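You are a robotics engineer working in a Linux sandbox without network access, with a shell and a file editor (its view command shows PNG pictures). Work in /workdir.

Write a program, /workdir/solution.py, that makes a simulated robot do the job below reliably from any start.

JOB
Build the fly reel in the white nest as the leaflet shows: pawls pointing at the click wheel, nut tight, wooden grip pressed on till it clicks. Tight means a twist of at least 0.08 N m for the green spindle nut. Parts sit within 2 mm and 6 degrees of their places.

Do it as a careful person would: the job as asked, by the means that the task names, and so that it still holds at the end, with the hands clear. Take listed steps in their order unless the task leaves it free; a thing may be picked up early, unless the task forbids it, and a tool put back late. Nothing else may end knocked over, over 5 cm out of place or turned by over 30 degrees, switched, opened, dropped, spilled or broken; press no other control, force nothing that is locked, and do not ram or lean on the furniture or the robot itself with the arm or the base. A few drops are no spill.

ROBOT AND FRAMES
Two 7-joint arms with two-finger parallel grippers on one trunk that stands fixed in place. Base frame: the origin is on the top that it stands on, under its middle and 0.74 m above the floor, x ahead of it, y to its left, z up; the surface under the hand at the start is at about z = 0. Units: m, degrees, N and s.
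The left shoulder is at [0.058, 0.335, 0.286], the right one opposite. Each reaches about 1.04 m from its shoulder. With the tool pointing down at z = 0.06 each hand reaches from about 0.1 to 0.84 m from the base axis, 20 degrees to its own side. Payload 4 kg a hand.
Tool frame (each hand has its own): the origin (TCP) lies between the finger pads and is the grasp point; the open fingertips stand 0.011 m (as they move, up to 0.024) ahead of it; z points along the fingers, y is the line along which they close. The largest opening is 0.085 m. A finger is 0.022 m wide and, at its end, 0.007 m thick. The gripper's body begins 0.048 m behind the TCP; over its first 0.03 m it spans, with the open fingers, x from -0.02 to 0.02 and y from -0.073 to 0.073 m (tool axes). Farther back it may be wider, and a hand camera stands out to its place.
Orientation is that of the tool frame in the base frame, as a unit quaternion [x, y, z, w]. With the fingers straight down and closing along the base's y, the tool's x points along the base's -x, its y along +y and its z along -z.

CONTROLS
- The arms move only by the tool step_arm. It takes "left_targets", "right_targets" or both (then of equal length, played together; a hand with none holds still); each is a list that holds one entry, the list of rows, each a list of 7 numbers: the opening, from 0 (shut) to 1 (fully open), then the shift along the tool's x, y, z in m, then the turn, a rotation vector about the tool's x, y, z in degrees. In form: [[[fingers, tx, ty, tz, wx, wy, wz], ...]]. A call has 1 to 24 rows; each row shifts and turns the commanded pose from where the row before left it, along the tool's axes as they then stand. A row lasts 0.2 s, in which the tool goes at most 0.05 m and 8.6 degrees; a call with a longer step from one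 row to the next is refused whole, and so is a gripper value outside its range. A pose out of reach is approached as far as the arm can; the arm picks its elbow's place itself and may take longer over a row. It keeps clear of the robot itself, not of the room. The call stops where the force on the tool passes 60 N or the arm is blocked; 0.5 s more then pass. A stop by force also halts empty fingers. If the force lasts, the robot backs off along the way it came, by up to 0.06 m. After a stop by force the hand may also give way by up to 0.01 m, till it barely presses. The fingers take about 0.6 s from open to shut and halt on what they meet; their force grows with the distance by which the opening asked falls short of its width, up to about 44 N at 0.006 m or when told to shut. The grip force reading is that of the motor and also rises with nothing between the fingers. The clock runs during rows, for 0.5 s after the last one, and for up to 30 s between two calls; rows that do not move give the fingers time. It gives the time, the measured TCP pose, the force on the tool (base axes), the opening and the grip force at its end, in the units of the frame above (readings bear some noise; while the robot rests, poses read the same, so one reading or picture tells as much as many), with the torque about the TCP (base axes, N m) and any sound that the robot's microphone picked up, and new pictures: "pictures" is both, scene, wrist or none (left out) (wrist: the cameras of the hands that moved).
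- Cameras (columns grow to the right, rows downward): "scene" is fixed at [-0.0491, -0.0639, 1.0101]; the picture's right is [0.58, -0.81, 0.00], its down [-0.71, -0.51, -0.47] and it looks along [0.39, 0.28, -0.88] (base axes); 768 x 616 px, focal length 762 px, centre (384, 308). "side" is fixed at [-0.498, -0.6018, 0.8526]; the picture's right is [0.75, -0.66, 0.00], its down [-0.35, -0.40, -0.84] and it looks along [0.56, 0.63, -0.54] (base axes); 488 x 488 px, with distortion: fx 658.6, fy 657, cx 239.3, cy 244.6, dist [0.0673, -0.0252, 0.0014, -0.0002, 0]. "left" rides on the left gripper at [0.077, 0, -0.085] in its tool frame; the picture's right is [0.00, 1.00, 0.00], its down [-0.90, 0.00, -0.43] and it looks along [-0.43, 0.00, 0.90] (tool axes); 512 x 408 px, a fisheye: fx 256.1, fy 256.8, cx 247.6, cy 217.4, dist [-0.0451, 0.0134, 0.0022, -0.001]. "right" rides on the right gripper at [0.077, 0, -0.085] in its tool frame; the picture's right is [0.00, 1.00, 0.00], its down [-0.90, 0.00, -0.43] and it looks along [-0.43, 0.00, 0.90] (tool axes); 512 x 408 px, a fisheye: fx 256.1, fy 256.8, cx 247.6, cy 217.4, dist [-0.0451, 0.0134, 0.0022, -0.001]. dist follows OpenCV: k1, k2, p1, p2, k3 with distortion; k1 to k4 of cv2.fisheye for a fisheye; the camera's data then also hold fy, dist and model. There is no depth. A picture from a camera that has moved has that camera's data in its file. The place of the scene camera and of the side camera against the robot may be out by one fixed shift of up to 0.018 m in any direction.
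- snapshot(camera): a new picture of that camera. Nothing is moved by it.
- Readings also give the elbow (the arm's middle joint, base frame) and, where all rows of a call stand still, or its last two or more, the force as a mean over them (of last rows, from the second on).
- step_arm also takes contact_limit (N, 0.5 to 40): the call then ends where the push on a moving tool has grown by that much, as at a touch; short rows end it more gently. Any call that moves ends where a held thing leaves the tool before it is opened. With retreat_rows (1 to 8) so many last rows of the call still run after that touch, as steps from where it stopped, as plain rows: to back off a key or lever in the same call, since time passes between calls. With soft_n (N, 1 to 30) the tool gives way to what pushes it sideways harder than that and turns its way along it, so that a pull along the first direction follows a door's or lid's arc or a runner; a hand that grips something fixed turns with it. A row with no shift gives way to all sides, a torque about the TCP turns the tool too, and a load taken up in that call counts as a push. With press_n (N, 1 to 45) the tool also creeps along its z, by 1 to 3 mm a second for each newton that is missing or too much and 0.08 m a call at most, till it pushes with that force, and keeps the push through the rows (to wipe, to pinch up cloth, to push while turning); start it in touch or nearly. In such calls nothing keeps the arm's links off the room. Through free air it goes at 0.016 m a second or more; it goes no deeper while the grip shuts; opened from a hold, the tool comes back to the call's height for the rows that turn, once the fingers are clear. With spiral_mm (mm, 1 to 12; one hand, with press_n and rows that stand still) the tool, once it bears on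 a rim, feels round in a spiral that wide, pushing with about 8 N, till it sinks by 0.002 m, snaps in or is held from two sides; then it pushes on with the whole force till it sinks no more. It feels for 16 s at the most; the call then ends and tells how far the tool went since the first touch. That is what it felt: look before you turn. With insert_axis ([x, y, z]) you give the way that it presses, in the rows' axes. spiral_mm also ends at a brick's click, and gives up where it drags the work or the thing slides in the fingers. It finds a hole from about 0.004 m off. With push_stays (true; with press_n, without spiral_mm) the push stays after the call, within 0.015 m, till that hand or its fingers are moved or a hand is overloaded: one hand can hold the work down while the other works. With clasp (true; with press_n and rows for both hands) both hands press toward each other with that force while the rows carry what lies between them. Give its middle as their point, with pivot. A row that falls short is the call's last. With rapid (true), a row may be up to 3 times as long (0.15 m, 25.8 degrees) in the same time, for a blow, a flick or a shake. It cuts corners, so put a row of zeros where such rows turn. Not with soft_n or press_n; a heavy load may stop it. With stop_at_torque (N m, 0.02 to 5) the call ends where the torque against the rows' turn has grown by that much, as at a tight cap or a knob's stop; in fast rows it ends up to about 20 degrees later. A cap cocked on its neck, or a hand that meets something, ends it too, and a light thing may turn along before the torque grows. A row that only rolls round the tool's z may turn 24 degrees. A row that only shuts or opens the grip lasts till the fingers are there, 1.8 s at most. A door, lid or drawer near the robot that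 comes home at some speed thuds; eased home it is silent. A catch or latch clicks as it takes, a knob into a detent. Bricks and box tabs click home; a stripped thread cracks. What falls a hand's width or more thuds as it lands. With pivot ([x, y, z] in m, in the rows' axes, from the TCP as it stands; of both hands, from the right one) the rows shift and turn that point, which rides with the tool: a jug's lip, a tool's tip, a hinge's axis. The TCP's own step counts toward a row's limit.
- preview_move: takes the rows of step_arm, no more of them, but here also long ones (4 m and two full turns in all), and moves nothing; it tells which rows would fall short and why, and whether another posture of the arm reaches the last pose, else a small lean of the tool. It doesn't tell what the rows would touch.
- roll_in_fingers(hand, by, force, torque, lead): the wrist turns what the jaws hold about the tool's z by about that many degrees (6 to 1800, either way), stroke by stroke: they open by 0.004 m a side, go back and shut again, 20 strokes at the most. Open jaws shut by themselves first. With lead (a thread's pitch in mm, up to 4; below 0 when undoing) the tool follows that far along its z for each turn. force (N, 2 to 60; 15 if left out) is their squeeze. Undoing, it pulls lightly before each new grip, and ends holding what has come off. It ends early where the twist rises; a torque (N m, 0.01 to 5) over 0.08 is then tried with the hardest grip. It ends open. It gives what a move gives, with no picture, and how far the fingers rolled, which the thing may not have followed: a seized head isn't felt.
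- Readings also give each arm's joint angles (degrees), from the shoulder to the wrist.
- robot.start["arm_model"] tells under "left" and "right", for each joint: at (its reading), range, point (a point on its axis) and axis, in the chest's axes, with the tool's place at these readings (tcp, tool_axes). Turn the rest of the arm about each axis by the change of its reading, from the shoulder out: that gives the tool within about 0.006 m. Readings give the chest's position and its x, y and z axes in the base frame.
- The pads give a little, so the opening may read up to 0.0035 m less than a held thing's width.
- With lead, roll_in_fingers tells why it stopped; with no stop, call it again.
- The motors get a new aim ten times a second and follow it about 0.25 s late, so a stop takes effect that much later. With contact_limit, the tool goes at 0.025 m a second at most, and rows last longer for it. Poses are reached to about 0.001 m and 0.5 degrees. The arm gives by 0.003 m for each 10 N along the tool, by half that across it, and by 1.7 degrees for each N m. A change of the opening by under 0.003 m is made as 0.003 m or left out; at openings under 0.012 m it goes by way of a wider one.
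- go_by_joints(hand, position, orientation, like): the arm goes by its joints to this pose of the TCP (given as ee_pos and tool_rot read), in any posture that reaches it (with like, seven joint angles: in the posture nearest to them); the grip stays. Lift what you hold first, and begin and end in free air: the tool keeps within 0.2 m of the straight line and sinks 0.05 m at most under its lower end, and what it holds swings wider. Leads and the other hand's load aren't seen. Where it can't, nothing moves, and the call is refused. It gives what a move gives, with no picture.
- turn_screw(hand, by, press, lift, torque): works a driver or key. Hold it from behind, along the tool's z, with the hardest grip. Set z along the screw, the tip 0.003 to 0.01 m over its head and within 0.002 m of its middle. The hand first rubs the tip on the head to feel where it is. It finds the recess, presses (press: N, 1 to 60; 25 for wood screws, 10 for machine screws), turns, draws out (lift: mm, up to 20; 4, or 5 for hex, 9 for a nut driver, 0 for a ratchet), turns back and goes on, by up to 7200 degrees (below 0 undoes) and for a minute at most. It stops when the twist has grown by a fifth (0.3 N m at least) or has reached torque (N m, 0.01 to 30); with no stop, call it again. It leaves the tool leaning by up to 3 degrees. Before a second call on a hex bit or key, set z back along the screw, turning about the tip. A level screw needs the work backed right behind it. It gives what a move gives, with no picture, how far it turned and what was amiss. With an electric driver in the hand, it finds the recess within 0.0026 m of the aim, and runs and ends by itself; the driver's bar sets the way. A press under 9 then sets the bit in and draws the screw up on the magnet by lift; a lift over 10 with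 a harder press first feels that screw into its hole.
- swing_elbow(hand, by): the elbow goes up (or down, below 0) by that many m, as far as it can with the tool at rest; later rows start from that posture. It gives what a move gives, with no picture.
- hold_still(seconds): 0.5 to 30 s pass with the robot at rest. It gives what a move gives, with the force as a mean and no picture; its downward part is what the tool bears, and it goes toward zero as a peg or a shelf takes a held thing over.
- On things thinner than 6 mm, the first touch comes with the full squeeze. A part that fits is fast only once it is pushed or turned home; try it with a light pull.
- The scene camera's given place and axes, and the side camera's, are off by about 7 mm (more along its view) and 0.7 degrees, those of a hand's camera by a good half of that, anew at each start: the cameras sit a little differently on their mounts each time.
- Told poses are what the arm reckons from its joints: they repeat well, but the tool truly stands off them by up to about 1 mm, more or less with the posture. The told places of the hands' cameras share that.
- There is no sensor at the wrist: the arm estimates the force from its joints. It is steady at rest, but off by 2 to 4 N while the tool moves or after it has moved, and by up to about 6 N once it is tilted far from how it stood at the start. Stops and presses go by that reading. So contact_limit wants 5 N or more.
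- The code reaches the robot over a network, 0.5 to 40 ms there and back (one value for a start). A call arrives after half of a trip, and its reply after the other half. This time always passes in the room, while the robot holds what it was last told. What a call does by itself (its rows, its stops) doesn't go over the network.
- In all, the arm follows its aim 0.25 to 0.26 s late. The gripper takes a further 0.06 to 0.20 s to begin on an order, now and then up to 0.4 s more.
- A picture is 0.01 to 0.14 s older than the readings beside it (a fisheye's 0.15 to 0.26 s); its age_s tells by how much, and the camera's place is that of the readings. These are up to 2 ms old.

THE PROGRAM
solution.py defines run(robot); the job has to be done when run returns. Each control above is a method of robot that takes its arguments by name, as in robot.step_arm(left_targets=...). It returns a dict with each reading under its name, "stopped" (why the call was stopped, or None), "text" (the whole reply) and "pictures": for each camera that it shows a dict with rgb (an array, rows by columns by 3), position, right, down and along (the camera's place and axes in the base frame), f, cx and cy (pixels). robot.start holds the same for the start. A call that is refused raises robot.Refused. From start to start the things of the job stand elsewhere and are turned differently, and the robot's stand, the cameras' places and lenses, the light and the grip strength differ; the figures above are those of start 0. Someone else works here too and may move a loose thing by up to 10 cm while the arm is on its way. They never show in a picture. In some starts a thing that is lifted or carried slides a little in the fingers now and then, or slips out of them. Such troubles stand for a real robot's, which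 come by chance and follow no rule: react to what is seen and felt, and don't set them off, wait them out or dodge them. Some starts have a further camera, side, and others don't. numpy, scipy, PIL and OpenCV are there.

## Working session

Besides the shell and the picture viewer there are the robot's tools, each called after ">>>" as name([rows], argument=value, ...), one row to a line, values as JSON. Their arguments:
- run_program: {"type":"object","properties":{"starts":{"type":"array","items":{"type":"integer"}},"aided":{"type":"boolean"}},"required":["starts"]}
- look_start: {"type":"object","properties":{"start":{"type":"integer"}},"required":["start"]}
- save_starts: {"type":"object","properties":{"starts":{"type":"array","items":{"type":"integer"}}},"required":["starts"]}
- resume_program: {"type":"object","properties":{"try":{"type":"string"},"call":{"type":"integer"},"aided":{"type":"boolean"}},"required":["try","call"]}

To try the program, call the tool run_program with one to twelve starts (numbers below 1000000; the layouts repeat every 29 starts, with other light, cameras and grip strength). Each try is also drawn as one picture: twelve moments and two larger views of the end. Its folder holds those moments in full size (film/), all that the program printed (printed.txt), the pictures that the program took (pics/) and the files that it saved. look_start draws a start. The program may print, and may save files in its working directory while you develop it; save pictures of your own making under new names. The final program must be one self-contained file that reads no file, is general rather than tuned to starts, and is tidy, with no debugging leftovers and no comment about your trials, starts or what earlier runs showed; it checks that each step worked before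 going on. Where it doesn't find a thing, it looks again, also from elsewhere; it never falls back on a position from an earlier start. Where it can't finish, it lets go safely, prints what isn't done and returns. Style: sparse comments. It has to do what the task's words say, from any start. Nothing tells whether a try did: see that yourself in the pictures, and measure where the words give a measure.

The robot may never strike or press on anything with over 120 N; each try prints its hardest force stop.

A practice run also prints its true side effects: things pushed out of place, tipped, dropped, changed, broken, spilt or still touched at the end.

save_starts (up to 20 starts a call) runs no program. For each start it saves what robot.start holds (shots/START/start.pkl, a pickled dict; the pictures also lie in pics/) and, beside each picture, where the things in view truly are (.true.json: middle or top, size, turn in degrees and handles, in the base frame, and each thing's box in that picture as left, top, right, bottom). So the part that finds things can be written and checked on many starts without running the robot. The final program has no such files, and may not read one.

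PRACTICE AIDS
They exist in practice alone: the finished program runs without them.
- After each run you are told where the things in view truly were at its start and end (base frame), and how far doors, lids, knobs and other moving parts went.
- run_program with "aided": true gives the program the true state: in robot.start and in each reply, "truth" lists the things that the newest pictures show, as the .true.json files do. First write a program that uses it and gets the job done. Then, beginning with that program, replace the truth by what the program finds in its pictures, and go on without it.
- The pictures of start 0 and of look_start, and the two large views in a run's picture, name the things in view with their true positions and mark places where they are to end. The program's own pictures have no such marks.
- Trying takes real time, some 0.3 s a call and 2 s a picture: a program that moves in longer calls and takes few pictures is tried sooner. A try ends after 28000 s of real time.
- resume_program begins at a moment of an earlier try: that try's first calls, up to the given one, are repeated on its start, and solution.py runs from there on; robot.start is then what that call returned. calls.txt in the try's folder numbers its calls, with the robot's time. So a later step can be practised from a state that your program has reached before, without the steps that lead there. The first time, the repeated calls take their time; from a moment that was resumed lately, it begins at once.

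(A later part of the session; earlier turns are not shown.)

```bash
cd /workdir && wc -l src/*.py && cat src/d_job.py
```

```text
  419 src/a_core.py
  337 src/b_parts.py
  312 src/c_cell.py
  663 src/d_job.py
   38 src/dev_exp.py
   74 src/dev_keep.py
   15 src/dev_survey.py
 1858 total


TOUCH = 7
LEANS = (0, -15, 15, -30, 30, -45, 45)


@dataclass
class Hold:
    """The hand's pose in a part's axes, the width between the fingers, and how unhandy that is."""
    pose: Pose
    width: float
    cost: float = 0.0
    room: float = 0.012

    @property
    def opening(self):
        return self.width + self.room


@dataclass
class Grasp:
    """A part in the fingers, with its pose in the hand's axes."""
    arm: Arm
    part: Part
    held: Pose
    width: float


def plain_hold(kind, side, lean):
    """A leaning hand takes the part near the fingertips' low corner."""
    pose = hand_pose([0, 0, 0], side, lean)
    low = 1.0 if lean >= 0 else -1.0
    z = kind.hold_z if not lean or kind.hold_z > 0.01 else 0.0013
    corner = [kind.hold_x, kind.hold_y, z] + low * toward(side) * max(0.011 * (1 - abs(lean) / 35), -0.002)
    corner -= kind.hold_back * toward(side) * np.sign(toward(side)[0]) * (not lean)
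    cost = abs(lean) / 15 + abs(wrap(side - kind.sides[0])) / 200 * (len(kind.sides) < 24)
    return Hold(pose.shifted(corner - pose @ [0.011 * low, 0, tip_reach(kind.width)]), kind.width, cost)


def plain_holds(kind, leans=(0,)):
    return [plain_hold(kind, side, lean) for lean in leans for side in kind.sides]


def tilted(hold, lean):
    """The hold with the hand tipped a little about the fingertips' edge, which helps at the ends of the arm's reach."""
    edge = UP * (hold.pose.p[2] - tip_reach(hold.width))
    turn = Rotation.from_rotvec(math.radians(lean) * hold.pose.R[:, 1]).as_matrix()
    return replace(hold, pose=Pose(edge, turn) @ hold.pose.shifted(-edge), cost=hold.cost + 3)


def spare_holds(kind):
    """Holds that are good enough to get a part out of a tight place: leaning, off centre, high, narrow or elsewhere on it."""
    small = kind.radius < 0.02
    sides = (0, 15, -15, 30, -30) if kind is PAWL else kind.sides
    ways = [replace(kind, hold_back=0.0, sides=sorted({(side + turn) % 360 for side in sides for turn in (0, 180)}))]
    if small and kind.turns:
        usual = 90 * (90 in kind.sides)
        along = kind.points @ toward(usual)
        x, y, _ = toward(usual) * (along.min() + along.max()) / 2
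        ways.append(replace(ways[0], width=np.ptp(along), hold_x=x, hold_y=y, hold_z=0.002, sides=(90 - usual, 270 - usual)))
    if kind is SPRING:
        ways += [replace(kind, width=0.0016, hold_x=x * MM, hold_z=0.002, sides=(0, 180)) for x in (15, 25, 32, 38)]
    holds = []
    for way in ways:
        variants = [(hold, x, z) for hold in plain_holds(way) for x in (0, -0.007, 0.007) for z in {0, max(0, 0.0055 - way.hold_z)}]
        variants += itertools.product(plain_holds(way, LEANS[1:] if small else LEANS[1:5]), [0], {0, 0.003 * kind.turns * small})
        for (hold, x, z), room in itertools.product(variants, (0.012, 0.004)):
            cost = hold.cost + 200 * abs(x) + 1000 * z + 400 * (0.012 - room) + (way is not ways[0]) + 3 * (way.width > 0.04)
            holds.append(Hold(raised(hold.pose @ placed([x, 0, 0]), z), hold.width, cost, room))
    return holds


def carry_height(kind):
    return TRAVEL_Z + max(0.0, kind.hold_z - 0.005)


class Handler(Cell):
    """Picks parts up, carries them and puts them down."""

    def __init__(self, robot):
        super().__init__(robot)
        self.grasp = None

    def options(self, arm, part, targets, holds, limit):
        """Holds and targets for this arm, the handiest first."""
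        points = self.obstacles(part)
        away = np.linalg.norm((points - part.pose.p)[:, :2], axis=1)
        neighbours = points[(away > part.kind.radius) & (away < 0.06)]
        picks = []
        for hold in holds:
            pick = part.pose @ hold.pose
            tried = sum(np.linalg.norm(pick.p - old.p) < 0.006 and np.trace(pick.R.T @ old.R) > 2.95 for old in part.failed)
            pinched = pinches(pick, hold.opening, hold.width, neighbours)
            picks.append((hold.cost + 4 * tried + 10 * pinched + self.awkward(arm, pick, hold.opening, points), hold))
        found = []
        for cost, hold in sorted((pick for pick in picks if pick[0] < limit), key=lambda pick: pick[0])[:24]:
            twist = arm.twist(part.pose @ hold.pose)
            cost += abs(twist - arm.twist(arm.aim)) / 600
            puts = [cost + self.awkward(arm, put, hold.width + 0.006, points) + abs(arm.twist(put) - twist) / 300
                    for put in (target @ hold.pose for target in targets)]
            handy = [i for i in np.argsort(puts)[:3] if puts[i] < limit]
            found += [(puts[handy[0]] + 1.5 * arm.parked, hold, handy)] if handy else []
        return sorted(found, key=lambda option: option[0])

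    def workable(self, arm, part, targets, options):
        """The first of the options that the arm can go through."""
        height = carry_height(part.kind)
        for cost, hold, handy in options:
            arm.opening = hold.opening
            pick = part.pose @ hold.pose
            way = self.route(arm, pick, height)
            for i in handy if arm.can_follow(way) else []:
                if arm.can_follow(way + self.route(arm, targets[i] @ hold.pose, height, pick)):
                    print('plan', part.kind.name, arm.side, np.round(hand_angles(pick)), np.round(hand_angles(targets[i] @ hold.pose)), hold.pose.p * 1000, round(hold.width * 1000), round(cost, 1), np.round(arm.joints))  # dev
                    return arm, hold, i
        return None

    def plan(self, part, targets, holds, limit):
        """An arm, a hold and a target's index such that the part can be both taken and put."""
        options = {arm: self.options(arm, part, targets, holds, limit) for arm in self.arms}
        for arm in sorted(filter(options.get, self.arms), key=lambda arm: options[arm][0][0]):
            self.use(arm)
            found = self.workable(arm, part, targets, options[arm])
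            if not found and arm.pose.p[2] < 0.3:
                self.stand_by(arm)
                found = self.workable(arm, part, targets, options[arm])
            if found:
                return found
        return None

    def lose(self, part, why, fell=True):
        self.grasp = None
        self.parts = []
        if fell or part.failed:
            self.fallen.add(part.kind.name)
        raise Again(why)

    def straddle(self, arm, part, hold):
        """Brings the open fingers down on either side of the part, looking twice on the way."""
        kind, expected = part.kind, part.pose
        arm.opening = hold.width + 0.012
        seen = []
        for near in (False, True):
            pick = part.pose @ hold.pose
            view = (arm.look(raised(pick, kind.bulk[:, 2].max() - kind.hold_z + 0.008), contact_limit=TOUCH) if near else
                    self.travel(arm, overhead(pick, carry_height(kind)), carry_height(kind)))
            seen.append(self.find_again(part, view, near))
            keep(view, 'take', part.kind, part.pose)  # dev
            if near and not seen[-1]:
                self.mirages += [] if seen[0] else [part]
                self.lose(part, 'it was not where it had been seen', False)
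            if not kind.turns:
                part.pose = placed(part.pose.p, expected.yaw)
            if part.kind is not kind or flat(part.pose.p - expected.p) > 0.008 or abs(wrap(part.pose.yaw - expected.yaw)) > 20:
                part.haunts.append(Part(kind, expected))
                raise Again('it lay elsewhere')
        pick = part.pose @ hold.pose
        part.failed.append(pick)
        if hold.opening < arm.opening:
            arm.jaws(hold.opening)
        arm.move(Pose(at_height(pick.p, arm.aim.p[2]), pick.R), pick, step=0.004, contact_limit=TOUCH)
        lag = arm.pose.p[2] - pick.p[2]
        if abs(lag) > 0.0006 and not arm.reply['stopped'] and arm.force[2] < 2.5:
            arm.move(raised(arm.aim, -lag), contact_limit=TOUCH)
        print('  down', (arm.pose.p - pick.p) * 1000, bool(arm.reply['stopped']), arm.force)  # dev
        if arm.pose.p[2] > pick.p[2] + 0.002:
            raise Again('the fingers met something')

    def take(self, arm, part, hold):
        """Grips the part where it lies and notes its pose in the hand's axes."""
        self.straddle(arm, part, hold)
        arm.jaws(0.0, look=True)
        view = arm.view()
        pose, score = self.fit_held(part, view, part.pose, 0.003)
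        keep(view, 'closed', part.kind, pose)  # dev
        held = view.hand.inv() @ pose
        print('  closed', arm.width, round(score, 2), (hold.pose @ held).p * 1000, round((hold.pose @ held).yaw, 1))  # dev
        if abs(arm.width - hold.width) > min(0.0026, 0.7 * hold.width) or score < 0.08:
            arm.jaws(hold.opening)
            raise Again('the fingers did not get it')
        part.pose, part.score = pose, score
        part.failed.pop()
        part.haunts.clear()
        self.grasp = Grasp(arm, part, held, hold.width)

    def fit_held(self, part, view, expected, span):
        near, far = (fit(part.kind, [view], expected, reach, 10, backlit=True) for reach in (0.0004, span))
        pose, score = far if far[1] > 1.25 * near[1] + 0.02 else near
        return unturned(pose, expected) if part.kind is PAWL else pose, score

    def check_width(self):
        arm = self.grasp.arm
        if arm.width < self.grasp.width - 0.005 or 'left the tool' in str(arm.reply['stopped']):
            self.lose(self.grasp.part, 'it slipped out of the fingers')

    def check_hold(self, view):
        """Looks at how the part sits in the fingers; gives less than 1 if it has stayed put."""
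        part, held = self.grasp.part, self.grasp.held
        pose, score = self.fit_held(part, view, view.hand @ held, 0.006)
        keep(view, 'hover', part.kind, pose)  # dev
        now = view.hand.inv() @ pose
        slid = held.inv() @ now
        print('  carried', self.grasp.arm.width, round(score, 2), slid.p * 1000, round(slid.yaw, 1))  # dev
        self.check_width()
        amiss = max(flat(slid.p) / (0.0012 + 0.02 * part.kind.radius), abs(slid.yaw) / 8,
                    min(0.45 * part.score, 0.2) / max(score, 0.01))
        if amiss < 1:
            self.grasp.held = now
        return amiss

    def carry(self, over):
        """Takes the held part to this pose and gives the picture from there."""
        arm, part = self.grasp.arm, self.grasp.part
        goal, height = over @ self.grasp.held.inv(), carry_height(part.kind)
        arm.move(raised(arm.aim, 0.012), step=0.006)
        self.check_width()
        there = arm.move(*self.route(arm, goal, height), look=True)
        self.check_width()
        return arm.view() if there else self.travel(arm, goal, height)

    def carry_firmly(self, over):
        part, view = self.grasp.part, self.carry(over)
        # A slide that shows again after a fresh grip is more likely a trick of the light.
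        if self.check_hold(view) > 1 + part.slides:
            part.slides += 1
            raise Again('it slid in the fingers')
        return view

    def lower(self, pose, touch=TOUCH):
        """Lowers the held part towards the pose till it touches; gives how far above the pose it stopped."""
        arm = self.grasp.arm
        goal = pose @ self.grasp.held.inv()
        arm.move(Pose(at_height(goal.p, arm.aim.p[2] - 0.002), goal.R), rest=1)
        arm.move(goal, step=0.003, contact_limit=touch)
        print('  lowered', (arm.pose.p - goal.p) * 1000, bool(arm.reply['stopped']), arm.force, arm.heard)  # dev
        self.check_width()
        return arm.pose.p[2] - goal.p[2]

    def settle(self, arm, goal, mark):
        """Sets the hand right on the goal, going by a part in view. The joints move by jerks, so aims round it are tried."""
        arm.move(raised(goal, 0.003), step=0.003, rest=1)
        tips, shift, lags = UP * tip_reach(arm.width), np.zeros(3), []
        for k in range(30):
            view = arm.look(goal.shifted(shift), loaded=True)
            seen = polish(mark.kind, view, fit(mark.kind, [view], mark.pose, 0.0015)[0])
            off = view.hand @ tips - goal @ tips - seen.p + mark.pose.p
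            if flat(off) < (0.25 + 0.01 * k) * MM:
                break
            lags.append(off - shift)
            shift = 0.5 * MM * (toward(137.5 * k) + k % 3 / 2 * UP) - np.mean(lags, axis=0)
        print('   settle', k, off * 1000)  # dev

    def let_go(self, room=0.006):
        arm = self.grasp.arm
        arm.ease()
        arm.jaws(self.grasp.width + room)
        self.grasp = None

    def step_back(self, arm, rise=0.04):
        return arm.look(raised(arm.aim, 0.01), raised(arm.aim, rise))

    def set_down(self, target, kind=None):
        """Stands the held part on the table; kind and target tell how it stands there."""
        arm, part = self.grasp.arm, self.grasp.part
        self.check_hold(self.carry(raised(target, 0.02)))
        self.lower(raised(target, -0.003), 5)
        self.let_go()
        part.kind, part.pose = (kind, placed(at_height(target @ (UP * part.kind.radius), 0))) if kind else (part.kind, target)
        view = self.step_back(arm)
        keep(view, 'down', part.kind, part.pose)  # dev
        if not self.find_again(part, view, not kind):
            self.lose(part, 'it did not stay where it was put')

    def free_spots(self, part):
        """Poses on clear table, in easy reach of both arms if that can be."""
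        points = np.vstack([self.obstacles(part), self.around])
        points = points[points[:, 2] < 0.07, :2]
        spots = self.nest @ block(range(-200, 101, 15), range(-270, 271, 15), [0])
        room = cKDTree(points).query(spots[:, :2])[0] - part.kind.extent
        arms = sum(np.abs(np.linalg.norm((spots - arm.shoulder)[:, :2], axis=1) - 0.48) < 0.19 for arm in self.arms)
        good = (room > 0.012) & (arms > 0) & (np.abs(self.nest.inv() @ spots).max(1) > 0.07)
        for post in self.posts:
            good &= np.linalg.norm((spots - post)[:, :2], axis=1) > 0.19
        cost = (np.linalg.norm(spots - part.pose.p, axis=1) + np.linalg.norm(spots - self.nest.p, axis=1)
                - 5 * np.minimum(room, 0.045) - 0.3 * arms)
        chosen = []
        for p in spots[good][cost[good].argsort()]:
            if len(chosen) < 5 and all(flat(p - other) > 0.05 for other in chosen):
                chosen.append(p)
        return [placed(p, yaw) for p in chosen for yaw in range(0, 360, 30)]

    def set_aside(self):
        """Puts the held part down on clear table, or else back where it came from."""
        arm, part, hold = self.grasp.arm, self.grasp.part, self.grasp.held.inv()
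        points, height = self.obstacles(part), carry_height(part.kind)
        cost = lambda spot_: (self.awkward(arm, spot_ @ hold, self.grasp.width + 0.012, points) + 10 * flat(spot_.p - arm.aim.p)
                              + abs(arm.twist(spot_ @ hold) - arm.twist(arm.aim)) / 300)
< truncated lines 307-389 >
... * MM, 0.9 * MM
GRIP_SEAT, GRIP_PIN_TOP = 27.5 * MM, 40 * MM
PINNED = {kind: [place, HALF_TURN @ place]
          for kind, place in ((PAWL, placed(PAWL_PIN + UP * FLOOR, 90)), (SPRING, placed(SPRING_POST + UP * FLOOR)))}
NARROW = 3.3 * MM  # how far the fingers can open between a pawl and the pins beside it


def any_turn(p):
    return [placed(p, yaw) for yaw in range(0, 360, 15)]


class Job(Handler):
    """The leaflet's steps."""

    def locate(self, base, view):
        """Updates the pose of the frame or the spool, unless it is mostly hidden."""
        pose, score = fit(base.kind, [view], base.pose, 0.003, 2 if base.kind is FRAME else 12)
        keep(view, 'base', base.kind, pose)  # dev
        print('  base', (base.pose.inv() @ pose).p[:2] * 1000, round(wrap(pose.yaw - base.pose.yaw), 2), round(score, 2))  # dev
        if score > 0.17:
            # Against the small parts, the frame's outline fits a little too far from the camera.
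            base.pose = pose.shifted(0.0007 * toward(hand_angles(view.hand)[0])) if base.kind is FRAME else pin_side(view, pose)

    def deeper(self, part):
        """A pawl or spring is taken lower if it got away or fell; upside down, its upper edge gives no hold."""
        return 0.002 * (part.kind in PINNED and (part.kind.name in self.fallen or bool(part.failed)))

    def bring(self, part, base, places, tip):
        """Fetches a part and holds it over the pin whose tip is at this height; gives its place there."""
        guided = {PAWL: 0.005, SPRING: 0.003}.get(part.kind, MM) + self.deeper(part)
        holds = plain_holds(replace(part.kind, hold_z=part.kind.hold_z - self.deeper(part)))
        holds += [tilted(hold, lean) for hold in holds for lean in (-6, 6) if part.kind in PINNED]
        place = places[self.pick_for(part, [raised(base.pose @ place, guided) for place in places], holds)]
        view = self.carry_firmly(raised(base.pose @ place, tip - place.p[2] + 0.012))
        if part.kind is not SPOOL:
            before = base.pose @ place.p
            self.locate(base, view)
            if flat(base.pose @ place.p - before) > 0.012:
                raise Again('its pin is elsewhere')
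        return place

    def thread(self, part, base, places, tip, drop=-0.002):
        """Lowers a part over its pin; gives its place and how far above it it stopped."""
        place = self.bring(part, base, places, tip)
        arm, seat, missed = self.grasp.arm, base.pose @ place, tip - place.p[2] - 0.0025
        arm.heard = ''
        high = self.lower(raised(seat, drop)) + drop
        if high > (0.02 if part.kind is SPOOL else missed):
            arm.feel_round()
            self.check_width()
            high = (arm.pose @ self.grasp.held).p[2] - seat.p[2]
            if high > missed:
                raise Again('it missed its pin')
            arm.move(raised(arm.aim, drop - high), step=0.003, contact_limit=TOUCH)
            high = (arm.pose @ self.grasp.held).p[2] - seat.p[2]
        return place, high

    def inspect(self, part, base, place, view):
        """Finds the part that was put at this place; gives how far off it is, in m and degrees."""
        part.pose, part.score = fit(part.kind, [view], base.pose @ place, 0.003, 15)
        if part.kind.sharp:
            part.pose = polish(part.kind, view, part.pose)
        off = (base.pose @ place).inv() @ part.pose
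        keep(view, 'placed', part.kind, part.pose)  # dev
        print('  placed', off.p[:2] * 1000, round(off.yaw, 1), round(part.score, 2))  # dev
        return (flat(off.p), off.yaw) if part.score > 0.5 * part.kind.least else (math.inf, 0.0)

    def put_frame(self, part):
        self.pick_for(part, [self.nest @ placed(SEAT)], plain_holds(FRAME, LEANS[:5]))
        arm, seat = self.grasp.arm, self.nest @ placed(SEAT)
        self.carry_firmly(raised(seat, 0.025))
        if self.lower(raised(seat, -0.003)) > 0.0055:
            raise Again('it met the pegs')
        self.let_go()
        off, turn = self.inspect(part, Part(FRAME, self.nest), placed(SEAT), self.step_back(arm, 0.05))
        if off > 0.002 or abs(turn) > 4:
            raise Again('it did not settle between the pegs')

    def press_home(self, arm, part, seat, high):
        """Pushes a part down the spindle with a fingertip on either side; gives how far above its seat it ends."""
        top = seat.p[2] + (HUB_TOP if part.kind is SPOOL else part.kind.top)
        for _ in range(4):
            self.poise(arm, top + high, np.clip(part.kind.width - 0.006, 0.01, 0.014))
            missing = arm.press(top, lambda missing, gain, push: missing < 0.0013 and gain < MM and push > 12)
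            arm.jaws(part.kind.width + 0.008, look=True)
            if missing < 0.002:
                return missing
            pose, score = fit(part.kind, [arm.view()], raised(seat, missing), 0.003)
            across = arm.aim.R[:, 1]
            print('  stuck', (pose.p - arm.aim.p) @ arm.aim.R * 1000, score)  # dev
            arm.move(raised(arm.aim, 0.003))
            if score > 0.5 * part.kind.least:
                arm.move(arm.aim.shifted(across * (across @ (pose.p - arm.aim.p))))
        raise Trouble(f'the {part.kind.name} stays {missing / MM:.0f} mm above its seat')

    def put_on_spindle(self, part):
        frame, seat = self.built[0], UP * STACK[len(self.built)]
        place, high = self.thread(part, frame, [placed(seat, SPOOL_TURN)] if part.kind is SPOOL else any_turn(seat), SPINDLE_TOP)
        arm, tight = self.grasp.arm, high > 0.0015
        if tight and part.kind is BEARING:
            # Started while it is still held, it does not cock on the spindle.
            deepest = arm.aim.p[2] - 0.015
            arm.press((frame.pose @ seat)[2] + 0.006, lambda missing, gain, push: missing < 0 or arm.aim.p[2] < deepest)
        self.let_go()
        if tight or part.kind is BEARING:
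            high = self.press_home(arm, part, frame.pose @ place, max(high, 0))
        view = self.step_back(arm, 0.1 - arm.aim.p[2] + 0.02 * (part.kind is SPOOL))
        if part.kind is not SPOOL:
            self.locate(frame, view)
        seen = self.inspect(part, frame, place, view)[0] < 0.004
        if high < -0.003 or not (seen or part.kind in (BEARING, SPACER)):
            self.lose(part, 'it is not on the spindle')
        if not seen:
            part.pose = frame.pose @ place

    def put_on_pin(self, part):
        frame = self.built[0]
        places = [place for place in PINNED[part.kind]
                  if all(flat((frame.pose @ place).p - other.pose.p) > 0.005 for other in self.built)]
        place, _ = self.thread(part, frame, places, PIN_TOP, self.deeper(part) + (0.0005 if part.kind is PAWL else 0.002))
        arm = self.grasp.arm
        self.let_go(NARROW if part.kind is PAWL else 0.006)
        view = self.step_back(arm, 0.095 - arm.aim.p[2])
        self.locate(frame, view)
        off, turn = self.inspect(part, frame, place, view)
        if off > 0.0028:
            self.lose(part, 'it is not on its pin')
        if abs(self.aim_pawl(part, place, turn) if part.kind is PAWL else turn) > 4:
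            raise Again('it does not point the right way')

    def aim_pawl(self, pawl, place, turn):
        """Turns a pawl on its pin with the fingertips' corners till it points at the wheel; gives how far it is off."""
        frame = self.built[0]
        holds = [Hold(raised(plain_hold(PAWL, side, 30 if side > 90 else -30).pose, 0.003), PAWL.width, room=0.005)
                 for side in (165, 180, 150, 195, -25, 25)]
        for _ in range(3):
            plan = abs(turn) > 3 and self.plan(pawl, [frame.pose @ place], holds, 20)
            if not plan:
                break
            arm, hold, _ = plan
            self.travel(arm, overhead(pawl.pose @ hold.pose, TRAVEL_Z))
            self.inspect(pawl, frame, place, arm.look(raised(pawl.pose @ hold.pose, 0.012), contact_limit=TOUCH))
            pick = pawl.pose @ hold.pose
            self.settle(arm, raised(pick, 0.006), pawl)
            arm.move(pick, step=0.003, contact_limit=TOUCH)
            print('  regrip', (arm.pose.p - pick.p) * 1000, bool(arm.reply['stopped']), arm.force, arm.width)  # dev
            if arm.pose.p[2] < pick.p[2] + 0.0015:
                arm.jaws(0.0)
                arm.move(pawl.pose @ placed([0, 0, 0], -turn) @ hold.pose, rest=1, loaded=True)
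                arm.jaws(hold.opening)
            view = self.step_back(arm, 0.095 - arm.aim.p[2])
            self.locate(frame, view)
            turn = self.inspect(pawl, frame, place, view)[1]
        return turn

    def check_pawls(self):
        """A part that fell may have struck the pawls; the spool is about to cover them."""
        frame = self.built[0]
        for pawl in self.built[2:4]:
            view = self.look_over(self.arms[1], frame.pose.p, 0.12, azimuths=(0, 180, 30, -30))
            if view:
                self.locate(frame, view)
                place = min(PINNED[PAWL], key=lambda place: flat((frame.pose @ place).p - pawl.pose.p))
                pawl.pose = polish(PAWL, view, fit(PAWL, [view], frame.pose @ place, 0.003, 180)[0])
                print('  pawl', wrap(pawl.pose.yaw - (frame.pose @ place).yaw))  # dev
                if abs(self.aim_pawl(pawl, place, wrap(pawl.pose.yaw - (frame.pose @ place).yaw))) > 6:
                    raise Trouble('a pawl no longer points at the click wheel')

    def run_down(self, arm, on_thread):
        """Rolls the nut down the thread, following it; tells whether it came up tight after the whole way."""
        turned = 0.0
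        for _ in range(10):
            sunk = min(turned / 360 * PITCH, NUT_START - NUT_SEAT)
            arm.move(raised(on_thread, -sunk), step=0.003, contact_limit=12)
            was = arm.pose.p[2]  # dev
            reply = self.robot.roll_in_fingers(hand=arm.side, by=600, force=15, torque=0.15, lead=PITCH / MM)
            arm.follow(reply)
            print('  rolled', extras(arm.reply), round((was - arm.pose.p[2]) * 1000, 1), np.round(hand_angles(arm.pose) - hand_angles(on_thread)), arm.width)  # dev
            arm.jaws(NUT.width + 0.01)
            turned += reply.get('fingers rolled', 0)
            if 'twist' in str(reply['stopped']):
                return turned > 1200
        return False

    def put_nut(self, part):
        spool, below = self.built[-1], STACK[9]
        place = self.bring(part, spool, any_turn(UP * (NUT_START - below)), SPINDLE_TOP - below + 0.006)
        arm, view = self.grasp.arm, self.grasp.arm.view()
        self.grasp.held = view.hand.inv() @ polish(NUT, view, view.hand @ self.grasp.held)
        on_thread = spool.pose @ place @ self.grasp.held.inv()
        # If it took the thread in a firm grip, it would jolt the reel and swing the pawls.
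        self.settle(arm, raised(on_thread, 0.0038), spool)
        print('  settled', (arm.pose.p - on_thread.p) * 1000); keep(arm.view(), 'release', NUT, arm.pose @ self.grasp.held); was = (arm.pose @ self.grasp.held).p  # dev
        self.let_go()
        if self.inspect(part, spool, place, arm.look(on_thread))[0] > 0.003:
            self.lose(part, 'it fell off the spindle')
        print('  snapped by', (part.pose.p - was) @ arm.pose.R * 1000)  # dev
        tight = self.run_down(arm, Pose(at_height(spool.pose.p, on_thread.p[2]), on_thread.R))
        view = self.step_back(arm)
        self.locate(spool, view)
        if self.inspect(part, spool, placed(UP * (NUT_SEAT - below)), view)[0] > 0.006:
            self.lose(part, 'it fell off the spindle')
        if not tight:
            raise Trouble('the nut did not run down tight')

    def put_grip(self, part):
        spool = self.built[-2]
        place, high = self.thread(part, spool, any_turn(GRIP_PIN + UP * GRIP_SEAT), GRIP_PIN_TOP)
        arm = self.grasp.arm
        self.let_go()
        top = (spool.pose @ place).p[2] + GRIP_LENGTH
        self.poise(arm, top + high, 0.0)
        arm.press(top, lambda missing, gain, push: 'snap' in arm.heard and gain < MM and push > 8)
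        for _ in range(3):
            view = self.step_back(arm, 0.03)
            self.locate(spool, view)
            if self.inspect(part, spool, place, view)[0] > 0.004:
                self.lose(part, 'it is not on its pin')
            if 'snap' not in arm.heard:
                raise Trouble('the grip did not click')
            turn = wrap(self.built[0].pose.yaw + SPOOL_TURN - spool.pose.yaw)
            print('  spool off', turn)  # dev
            if abs(turn) < 1.6:
                break
            self.drag_round(arm, spool.pose @ (place.p + UP * GRIP_LENGTH), spool.pose.p, turn)

    def step(self, needed):
        kind = needed[0]
        if not any(part.kind.name == kind.name for part in self.parts):
            self.survey(needed)
        part = min((part for part in self.parts if part.kind.name == kind.name), key=lambda part: flat(part.pose.p - self.nest.p))
        if len(part.failed) > 3 or len(part.haunts) > 3:
            self.mirages += [part] + [old for old in part.haunts if flat(old.pose.p - part.pose.p) > 0.02]
            self.lose(part, 'it could not be gripped', False)
        if part.kind in (LYING_PAWL, LYING_SPRING):
            self.tip_over(part)
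        if part.kind.righting:
            self.stand_up(part)
        if kind is SPOOL and self.fallen:
            self.check_pawls()
        steps = {FRAME: self.put_frame, PAWL: self.put_on_pin, SPRING: self.put_on_pin, NUT: self.put_nut, GRIP: self.put_grip}
        steps.get(kind, self.put_on_spindle)(part)
        self.parts.remove(part)
        self.built.append(part)

    def build(self):
        self.seek_nest()
        while len(self.built) < len(ORDER):
            needed = ORDER[len(self.built):]
            for _ in range(16):
                try:
                    dump_job(self, needed[0].name)  # dev
                    if self.grasp:
                        self.set_aside()
                    self.step(needed)
                    break
                except Again as why:
                    print(f'The {needed[0].name} once more: {why}.')
            else:
                raise Trouble(f'the {needed[0].name} could not be fitted')

    def withdraw(self):
        """Frees the hands and takes them away from the work."""
        if self.grasp:
            try:
                self.set_aside()
            except Again as why:
                print(f'While putting the part down: {why}.')
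        for arm in self.arms:
            self.park(arm)


def run(robot):
    robot = Counted(robot)  # dev
    job = Job(robot)
    if load_job(job): job.seek_nest = lambda: None  # dev
    try:
        job.build()
        print('The fly reel is built.')
    except (Trouble, robot.Refused) as trouble:
        print(f'Not done: {trouble}. Still to fit:', ', '.join(kind.name for kind in ORDER[len(job.built):]))
    finally:  # dev
        dev_end()  # dev
    job.withdraw()
```

```bash
cd /workdir && cat kv.py st.py mk.sh src/dev_keep.py ed.py
```

```text
from dv import *
def kept(run):
    f=sorted(glob.glob(f'/workdir/runs/{run}*/kept.pkl'))[-1]
    return [(tag,getattr(S,k,None),S.Pose(*p),mkview(d)) for tag,k,p,d in pickle.load(open(f,'rb'))]
if __name__=='__main__':
    K=kept(sys.argv[1]); a=int(sys.argv[2]) if len(sys.argv)>2 else 0; b=int(sys.argv[3]) if len(sys.argv)>3 else a+30
    tags=sys.argv[4].split(',') if len(sys.argv)>4 else None
    ims=[]
    for i,(tag,k,p,v) in enumerate(K):
        if a<=i<b and (not tags or tag in tags):
            ims.append(draw(k,v,p,*((240,1) if k.radius>0.02 else (120,2) if k is S.SPRING else (80,3)),f'{i} {tag} {k.name}'))
    print(len(K)); save('a',tile(ims,6))
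from kv import *
import io
exec(compile(open('src/d_job.py').read(),'d','exec'),S.__dict__)
class R: pass
def state(run,n):
    f=sorted(glob.glob(f'runs/{run}*/states.pkl'))[-1]; s=int(f.split('start')[1].split('/')[0])
    r=R(); r.start=pickle.load(open(f'shots/{s%29}/start.pkl','rb'))
    class U(pickle.Unpickler):
        def persistent_load(self,n): return {'robot':r,'reply':r.start,'none':None}[n] if n in('robot','reply','none') else getattr(S,n)
    j=S.Job(r); j.__dict__.update(U(io.BytesIO(pickle.load(open(f,'rb'))[n][2])).load()); return j
#!/bin/sh
# mk.sh | mk.sh final | mk.sh resume RUN STATE
cd /workdir
if [ "$1" = final ]; then cat src/a_core.py src/b_parts.py src/c_cell.py src/d_job.py | grep -v '# dev$' > solution.py
else cat src/a_core.py src/b_parts.py src/c_cell.py src/dev_keep.py src/d_job.py > solution.py; fi
if [ "$1" = resume ]; then python3 - "$2" "$3" <<'PY'
import sys,glob,pickle,base64,zlib
f=sorted(glob.glob(f'runs/{sys.argv[1]}*/states.pkl'))[-1]
label,n,b=pickle.load(open(f,'rb'))[int(sys.argv[2])]
open('solution.py','a').write(f'\nRESUME=({n},{base64.b64encode(zlib.compress(b))!r})\n')
print('resume',f.split('/')[1],'call',n,label)
PY
fi
python3 -c "import solution" && wc -l solution.py


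import pickle, base64, zlib
np.set_printoptions(precision=2, suppress=True, linewidth=200)
KEPT, STATES = [], []
RESUME = None
def keep(v, tag, kind, pose):
    d = dict(v.__dict__); d['gains'] = np.ones(3); d['rgb'] = np.clip(v.rgb, 0, 255).astype(np.uint8)
    for k in ('told', 'pose', 'hand'): d[k] = (d[k].p, d[k].R)
    KEPT.append((tag, [n for n, k in globals().items() if k is kind][0], (pose.p, pose.R), d))
class Counted:
    def __init__(self, robot): self.r, self.n, self.start = robot, 0, robot.start
    def __getattr__(self, name):
        f = getattr(self.r, name)
        if name == 'Refused': return f
        def call(**k):
            self.n += 1
            return f(**k)
        return call
import io
def dump_job(job, label):
    class P(pickle.Pickler):
        def persistent_id(self, o):
            if isinstance(o, Counted): return 'robot'
            if isinstance(o, Kind) or isinstance(o, type) and o.__module__ == __name__:
                return [n for n, k in globals().items() if k is o][0]
            if isinstance(o, dict) and 'time_s' in o: return 'reply'
            if isinstance(o, View): return 'none'
    b = io.BytesIO(); P(b).dump({k: v for k, v in job.__dict__.items() if k != 'seek_nest'})
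    STATES.append((label, job.robot.n, b.getvalue()))
    print('== state', len(STATES) - 1, label, 'call', job.robot.n)
def load_job(job):
    if not RESUME: return False
    class U(pickle.Unpickler):
        def persistent_load(self, n):
            return {'robot': job.robot, 'reply': job.robot.start, 'none': None}[n] if n in ('robot', 'reply', 'none') else globals()[n]
    job.robot.n = RESUME[0]
    old = U(io.BytesIO(zlib.decompress(base64.b64decode(RESUME[1])))).load()
    for new_arm, old_arm in zip(job.arms, old['arms']):
        for k, v in new_arm.__dict__.items(): old_arm.__dict__.setdefault(k, v)
    job.__dict__.update(old)
    for part in job.parts: part.__dict__.setdefault('stops', [])
    return True
def dev_end():
    pickle.dump(KEPT, open('kept.pkl', 'wb')); pickle.dump(STATES, open('states.pkl', 'wb'))
def extras(reply):
    return {k: v for k, v in reply.items() if v is not None and not k.startswith(('truth', 'time_s', 'left_', 'chest', 'text', 'pictures', 'right_', 'right joints', 'left joints', 'stopped in'))}
import builtins
LOG = []
def print(*a):
    t = ' '.join(map(str, a)); LOG.append(t)
    if t.startswith(('The ', 'Not ', 'While')) and not t.endswith(('stood up first.',)): builtins.print(t)
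_end = dev_end
def dev_end():
    _end(); open('log.txt', 'w').write('\n'.join(LOG) + '\n')
def verdict():
    T = next((d['truth'] for *_, d in KEPT[::-1] if d.get('truth')), None)
    F = [t for t in T or [] if t['name'] == 'fly reel frame']
    if not F: return
    F = F[0]; fp = placed(at_height(F['centre'], 0) - 0.008 * toward(F['yaw'] + 90), F['yaw'] + 90)
    want = {'bronze click wheel': [(0, 0, 15.3)], 'red pawl': [(0, 21.2, 14), (0, -21.2, 14)], 'pawl spring': [(4, 31.2, 14), (-4, -31.2, 14)],
            'small spool bearing': [(0, 0, 23), (0, 0, 45)], 'brass bearing spacer': [(0, 0, 34)], 'fly reel spool': [(0, 0, 41)],
            'green spindle nut': [(0, 0, 66)], 'wooden grip': [(0, -38.2, 61.3)]}
    out, n = [], 0
    for t in T:
        if t['name'] in want:
            n += 1
            d = min(np.linalg.norm(fp.inv() @ t['centre'] * 1000 - w) for w in want[t['name']])
            yaw = abs(wrap(2 * (t['yaw'] - F['yaw'])) / 2) if 'pawl' in t['name'] else abs(wrap(t['yaw'] - F['yaw'])) if t['name'] == 'fly reel spool' else 0
            if d > 1.6 or yaw > 3.5 or t['tilt'] > 3: out.append((t['name'], round(d, 1), yaw, t['tilt']))
    print('The verdict:', n, 'seen; frame z', F['centre'][2], 'tilt', F['tilt'], 'odd:', out)
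_end2 = dev_end
def dev_end():
    verdict(); _end2()
def sub(path, *pairs):
    s = open(path).read()
    for a, b in zip(pairs[::2], pairs[1::2]):
        assert s.count(a) == 1, (s.count(a), a)
        s = s.replace(a, b)
    open(path, 'w').write(s)
def between(path, a, b, new):
    s = open(path).read()
    assert s.count(a) == 1, (s.count(a), a)
    i = s.index(a); j = s.index(b, i + len(a))
    open(path, 'w').write(s[:i] + new + s[j:])
A, B, C, D = ('src/%s.py' % n for n in ('a_core', 'b_parts', 'c_cell', 'd_job'))
```

```bash
cd /workdir && sed -n 300,392p src/d_job.py
```

```text
    def fetch(self, part, targets, holds):
        """Brings a part that lies awkwardly to a clear spot from which one of the holds takes it to a target."""
        points = self.obstacles(part)
        puts = [(hold.cost + min(self.awkward(arm, target @ hold.pose, hold.width + 0.006, points) for target in targets),
                 arm, hold) for arm in self.arms for hold in holds]
        least = min(put[0] for put in puts)
        spots = [spot_ for spot_ in self.free_spots(part) if all(flat(spot_.p - old) > 0.02 for old in part.stops)
                 and any(cost < least + 2 and self.awkward(arm, spot_ @ hold.pose, hold.opening, points) < 1
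                         for cost, arm, hold in puts)]
        plan = spots and self.plan(part, spots, spare_holds(part.kind), 20)
        if not plan and self.mistaken(part):
            raise Trouble(f'the {part.kind.name} lies out of reach')
        if not plan:
            self.mirages.append(part)
            self.lose(part, 'it seemed to lie out of reach', False)
        arm, hold, i = plan
        self.take(arm, part, hold)
        self.set_down(spots[i])
        part.stops.append(part.pose.p)
        raise Again('it had to be moved first')

    def pick_for(self, part, targets, holds=None):
        """Takes the part in a way that suits one of the targets; gives that target's index."""
        holds = holds or plain_holds(part.kind)
        arm, hold, i = not self.perched(part) and self.plan(part, targets, holds, 10) or self.fetch(part, targets, holds)
        self.take(arm, part, hold)
        return i

    def stand_up(self, part):
        kind = part.kind
        lean, shift, turn, result = kind.righting
        tilt = Pose(-UP * (kind.points @ rot_y(-turn).T)[:, 2].min(), rot_y(-turn))
        targets = [spot_ @ tilt for spot_ in self.free_spots(part)]
        hold = plain_hold(replace(kind, hold_x=kind.hold_x + shift), kind.sides[0], lean)
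        self.set_down(targets[self.pick_for(part, targets, [replace(hold, cost=1.5)])], result)
        raise Again('it had to be stood up first')

    def tip_over(self, part):
        """Draws a pawl or spring that lies on its side over onto its face, with a fingertip on its top edge."""
        upright, ends = AS_LAID_OUT[part.kind.name], [raised(part.pose, -0.006)]
        aside = (9.5, 8.5, 10.2, 7.8)[len(part.failed)] * MM
        holds = [hold for x in (aside, -aside) for hold in plain_holds(replace(part.kind, hold_x=x, hold_z=upright.width + 0.002))]
        arm, hold, _ = not self.perched(part) and self.plan(part, ends, holds, 10) or self.fetch(part, ends, holds)
        self.straddle(arm, part, hold)
        ahead = -np.sign(hold.pose.p[0]) * part.pose.R[:, 0]
        arm.move(raised(arm.aim, -0.004), step=0.001, rest=1, contact_limit=TOUCH)
        print('  on edge', arm.pose.p[2] * 1000 - 24, arm.force)  # dev
        arm.move(raised(arm.aim, -0.002).shifted(0.011 * ahead), step=0.001, rest=1, loaded=True)
        part.kind, part.pose = upright, part.pose.shifted(0.01 * ahead) @ placed([0, 0, 0], 90)
        view = self.step_back(arm)
        keep(view, 'down', part.kind, part.pose)  # dev
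        if not self.find_again(part, view):
            self.lose(part, 'it got away')
        raise Again('it had to be tipped over first')

    def poise(self, arm, top, gap):
        """Brings the fingertips, this far apart, just over the height top."""
        arm.move(Pose(at_height(arm.aim.p, top + tip_reach(gap) + 0.003), arm.aim.R))
        arm.spread(gap)

    def drag_round(self, arm, top, pivot, by):
        """Turns a part about an upright axis by the friction of the shut fingertips on its top."""
        touch = Pose(top + UP * tip_reach(0.0), arm.aim.R)
        arm.jaws(0.0)
        arm.move(raised(touch, 0.02), raised(touch, 0.004))
        arm.move(raised(touch, -0.0025), step=0.002, contact_limit=12)
        print('  touched', (arm.pose.p - touch.p) * 1000, bool(arm.reply['stopped']), arm.force)  # dev
        n = math.ceil(abs(by) / 5)
        arm.move(*(placed(pivot, by * (k + 1) / n) @ placed(-pivot) @ arm.aim for k in range(n)), rest=2, loaded=True)


ORDER = [FRAME, WHEEL, PAWL, PAWL, SPRING, SPRING, BEARING, SPACER, BEARING, SPOOL, NUT, GRIP]

# Heights over the frame's underside, and for the grip over the spool's.
SPINDLE_TOP = 60.6 * MM
PIN_TOP = 13.5 * MM
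STACK = {1: 5.3 * MM, 6: 12.5 * MM, 7: 20.5 * MM, 8: 34.5 * MM, 9: 15 * MM}
HUB_TOP = 36 * MM
SPOOL_TURN = -90
NUT_START, NUT_SEAT, PITCH = 58.5 * MM, 52.7 * MM, 0.9 * MM
GRIP_SEAT, GRIP_PIN_TOP = 27.5 * MM, 40 * MM
PINNED = {kind: [place, HALF_TURN @ place]
          for kind, place in ((PAWL, placed(PAWL_PIN + UP * FLOOR, 90)), (SPRING, placed(SPRING_POST + UP * FLOOR)))}
NARROW = 3.3 * MM  # how far the fingers can open between a pawl and the pins beside it


def any_turn(p):
    return [placed(p, yaw) for yaw in range(0, 360, 15)]


class Job(Handler):
    """The leaflet's steps."""
```

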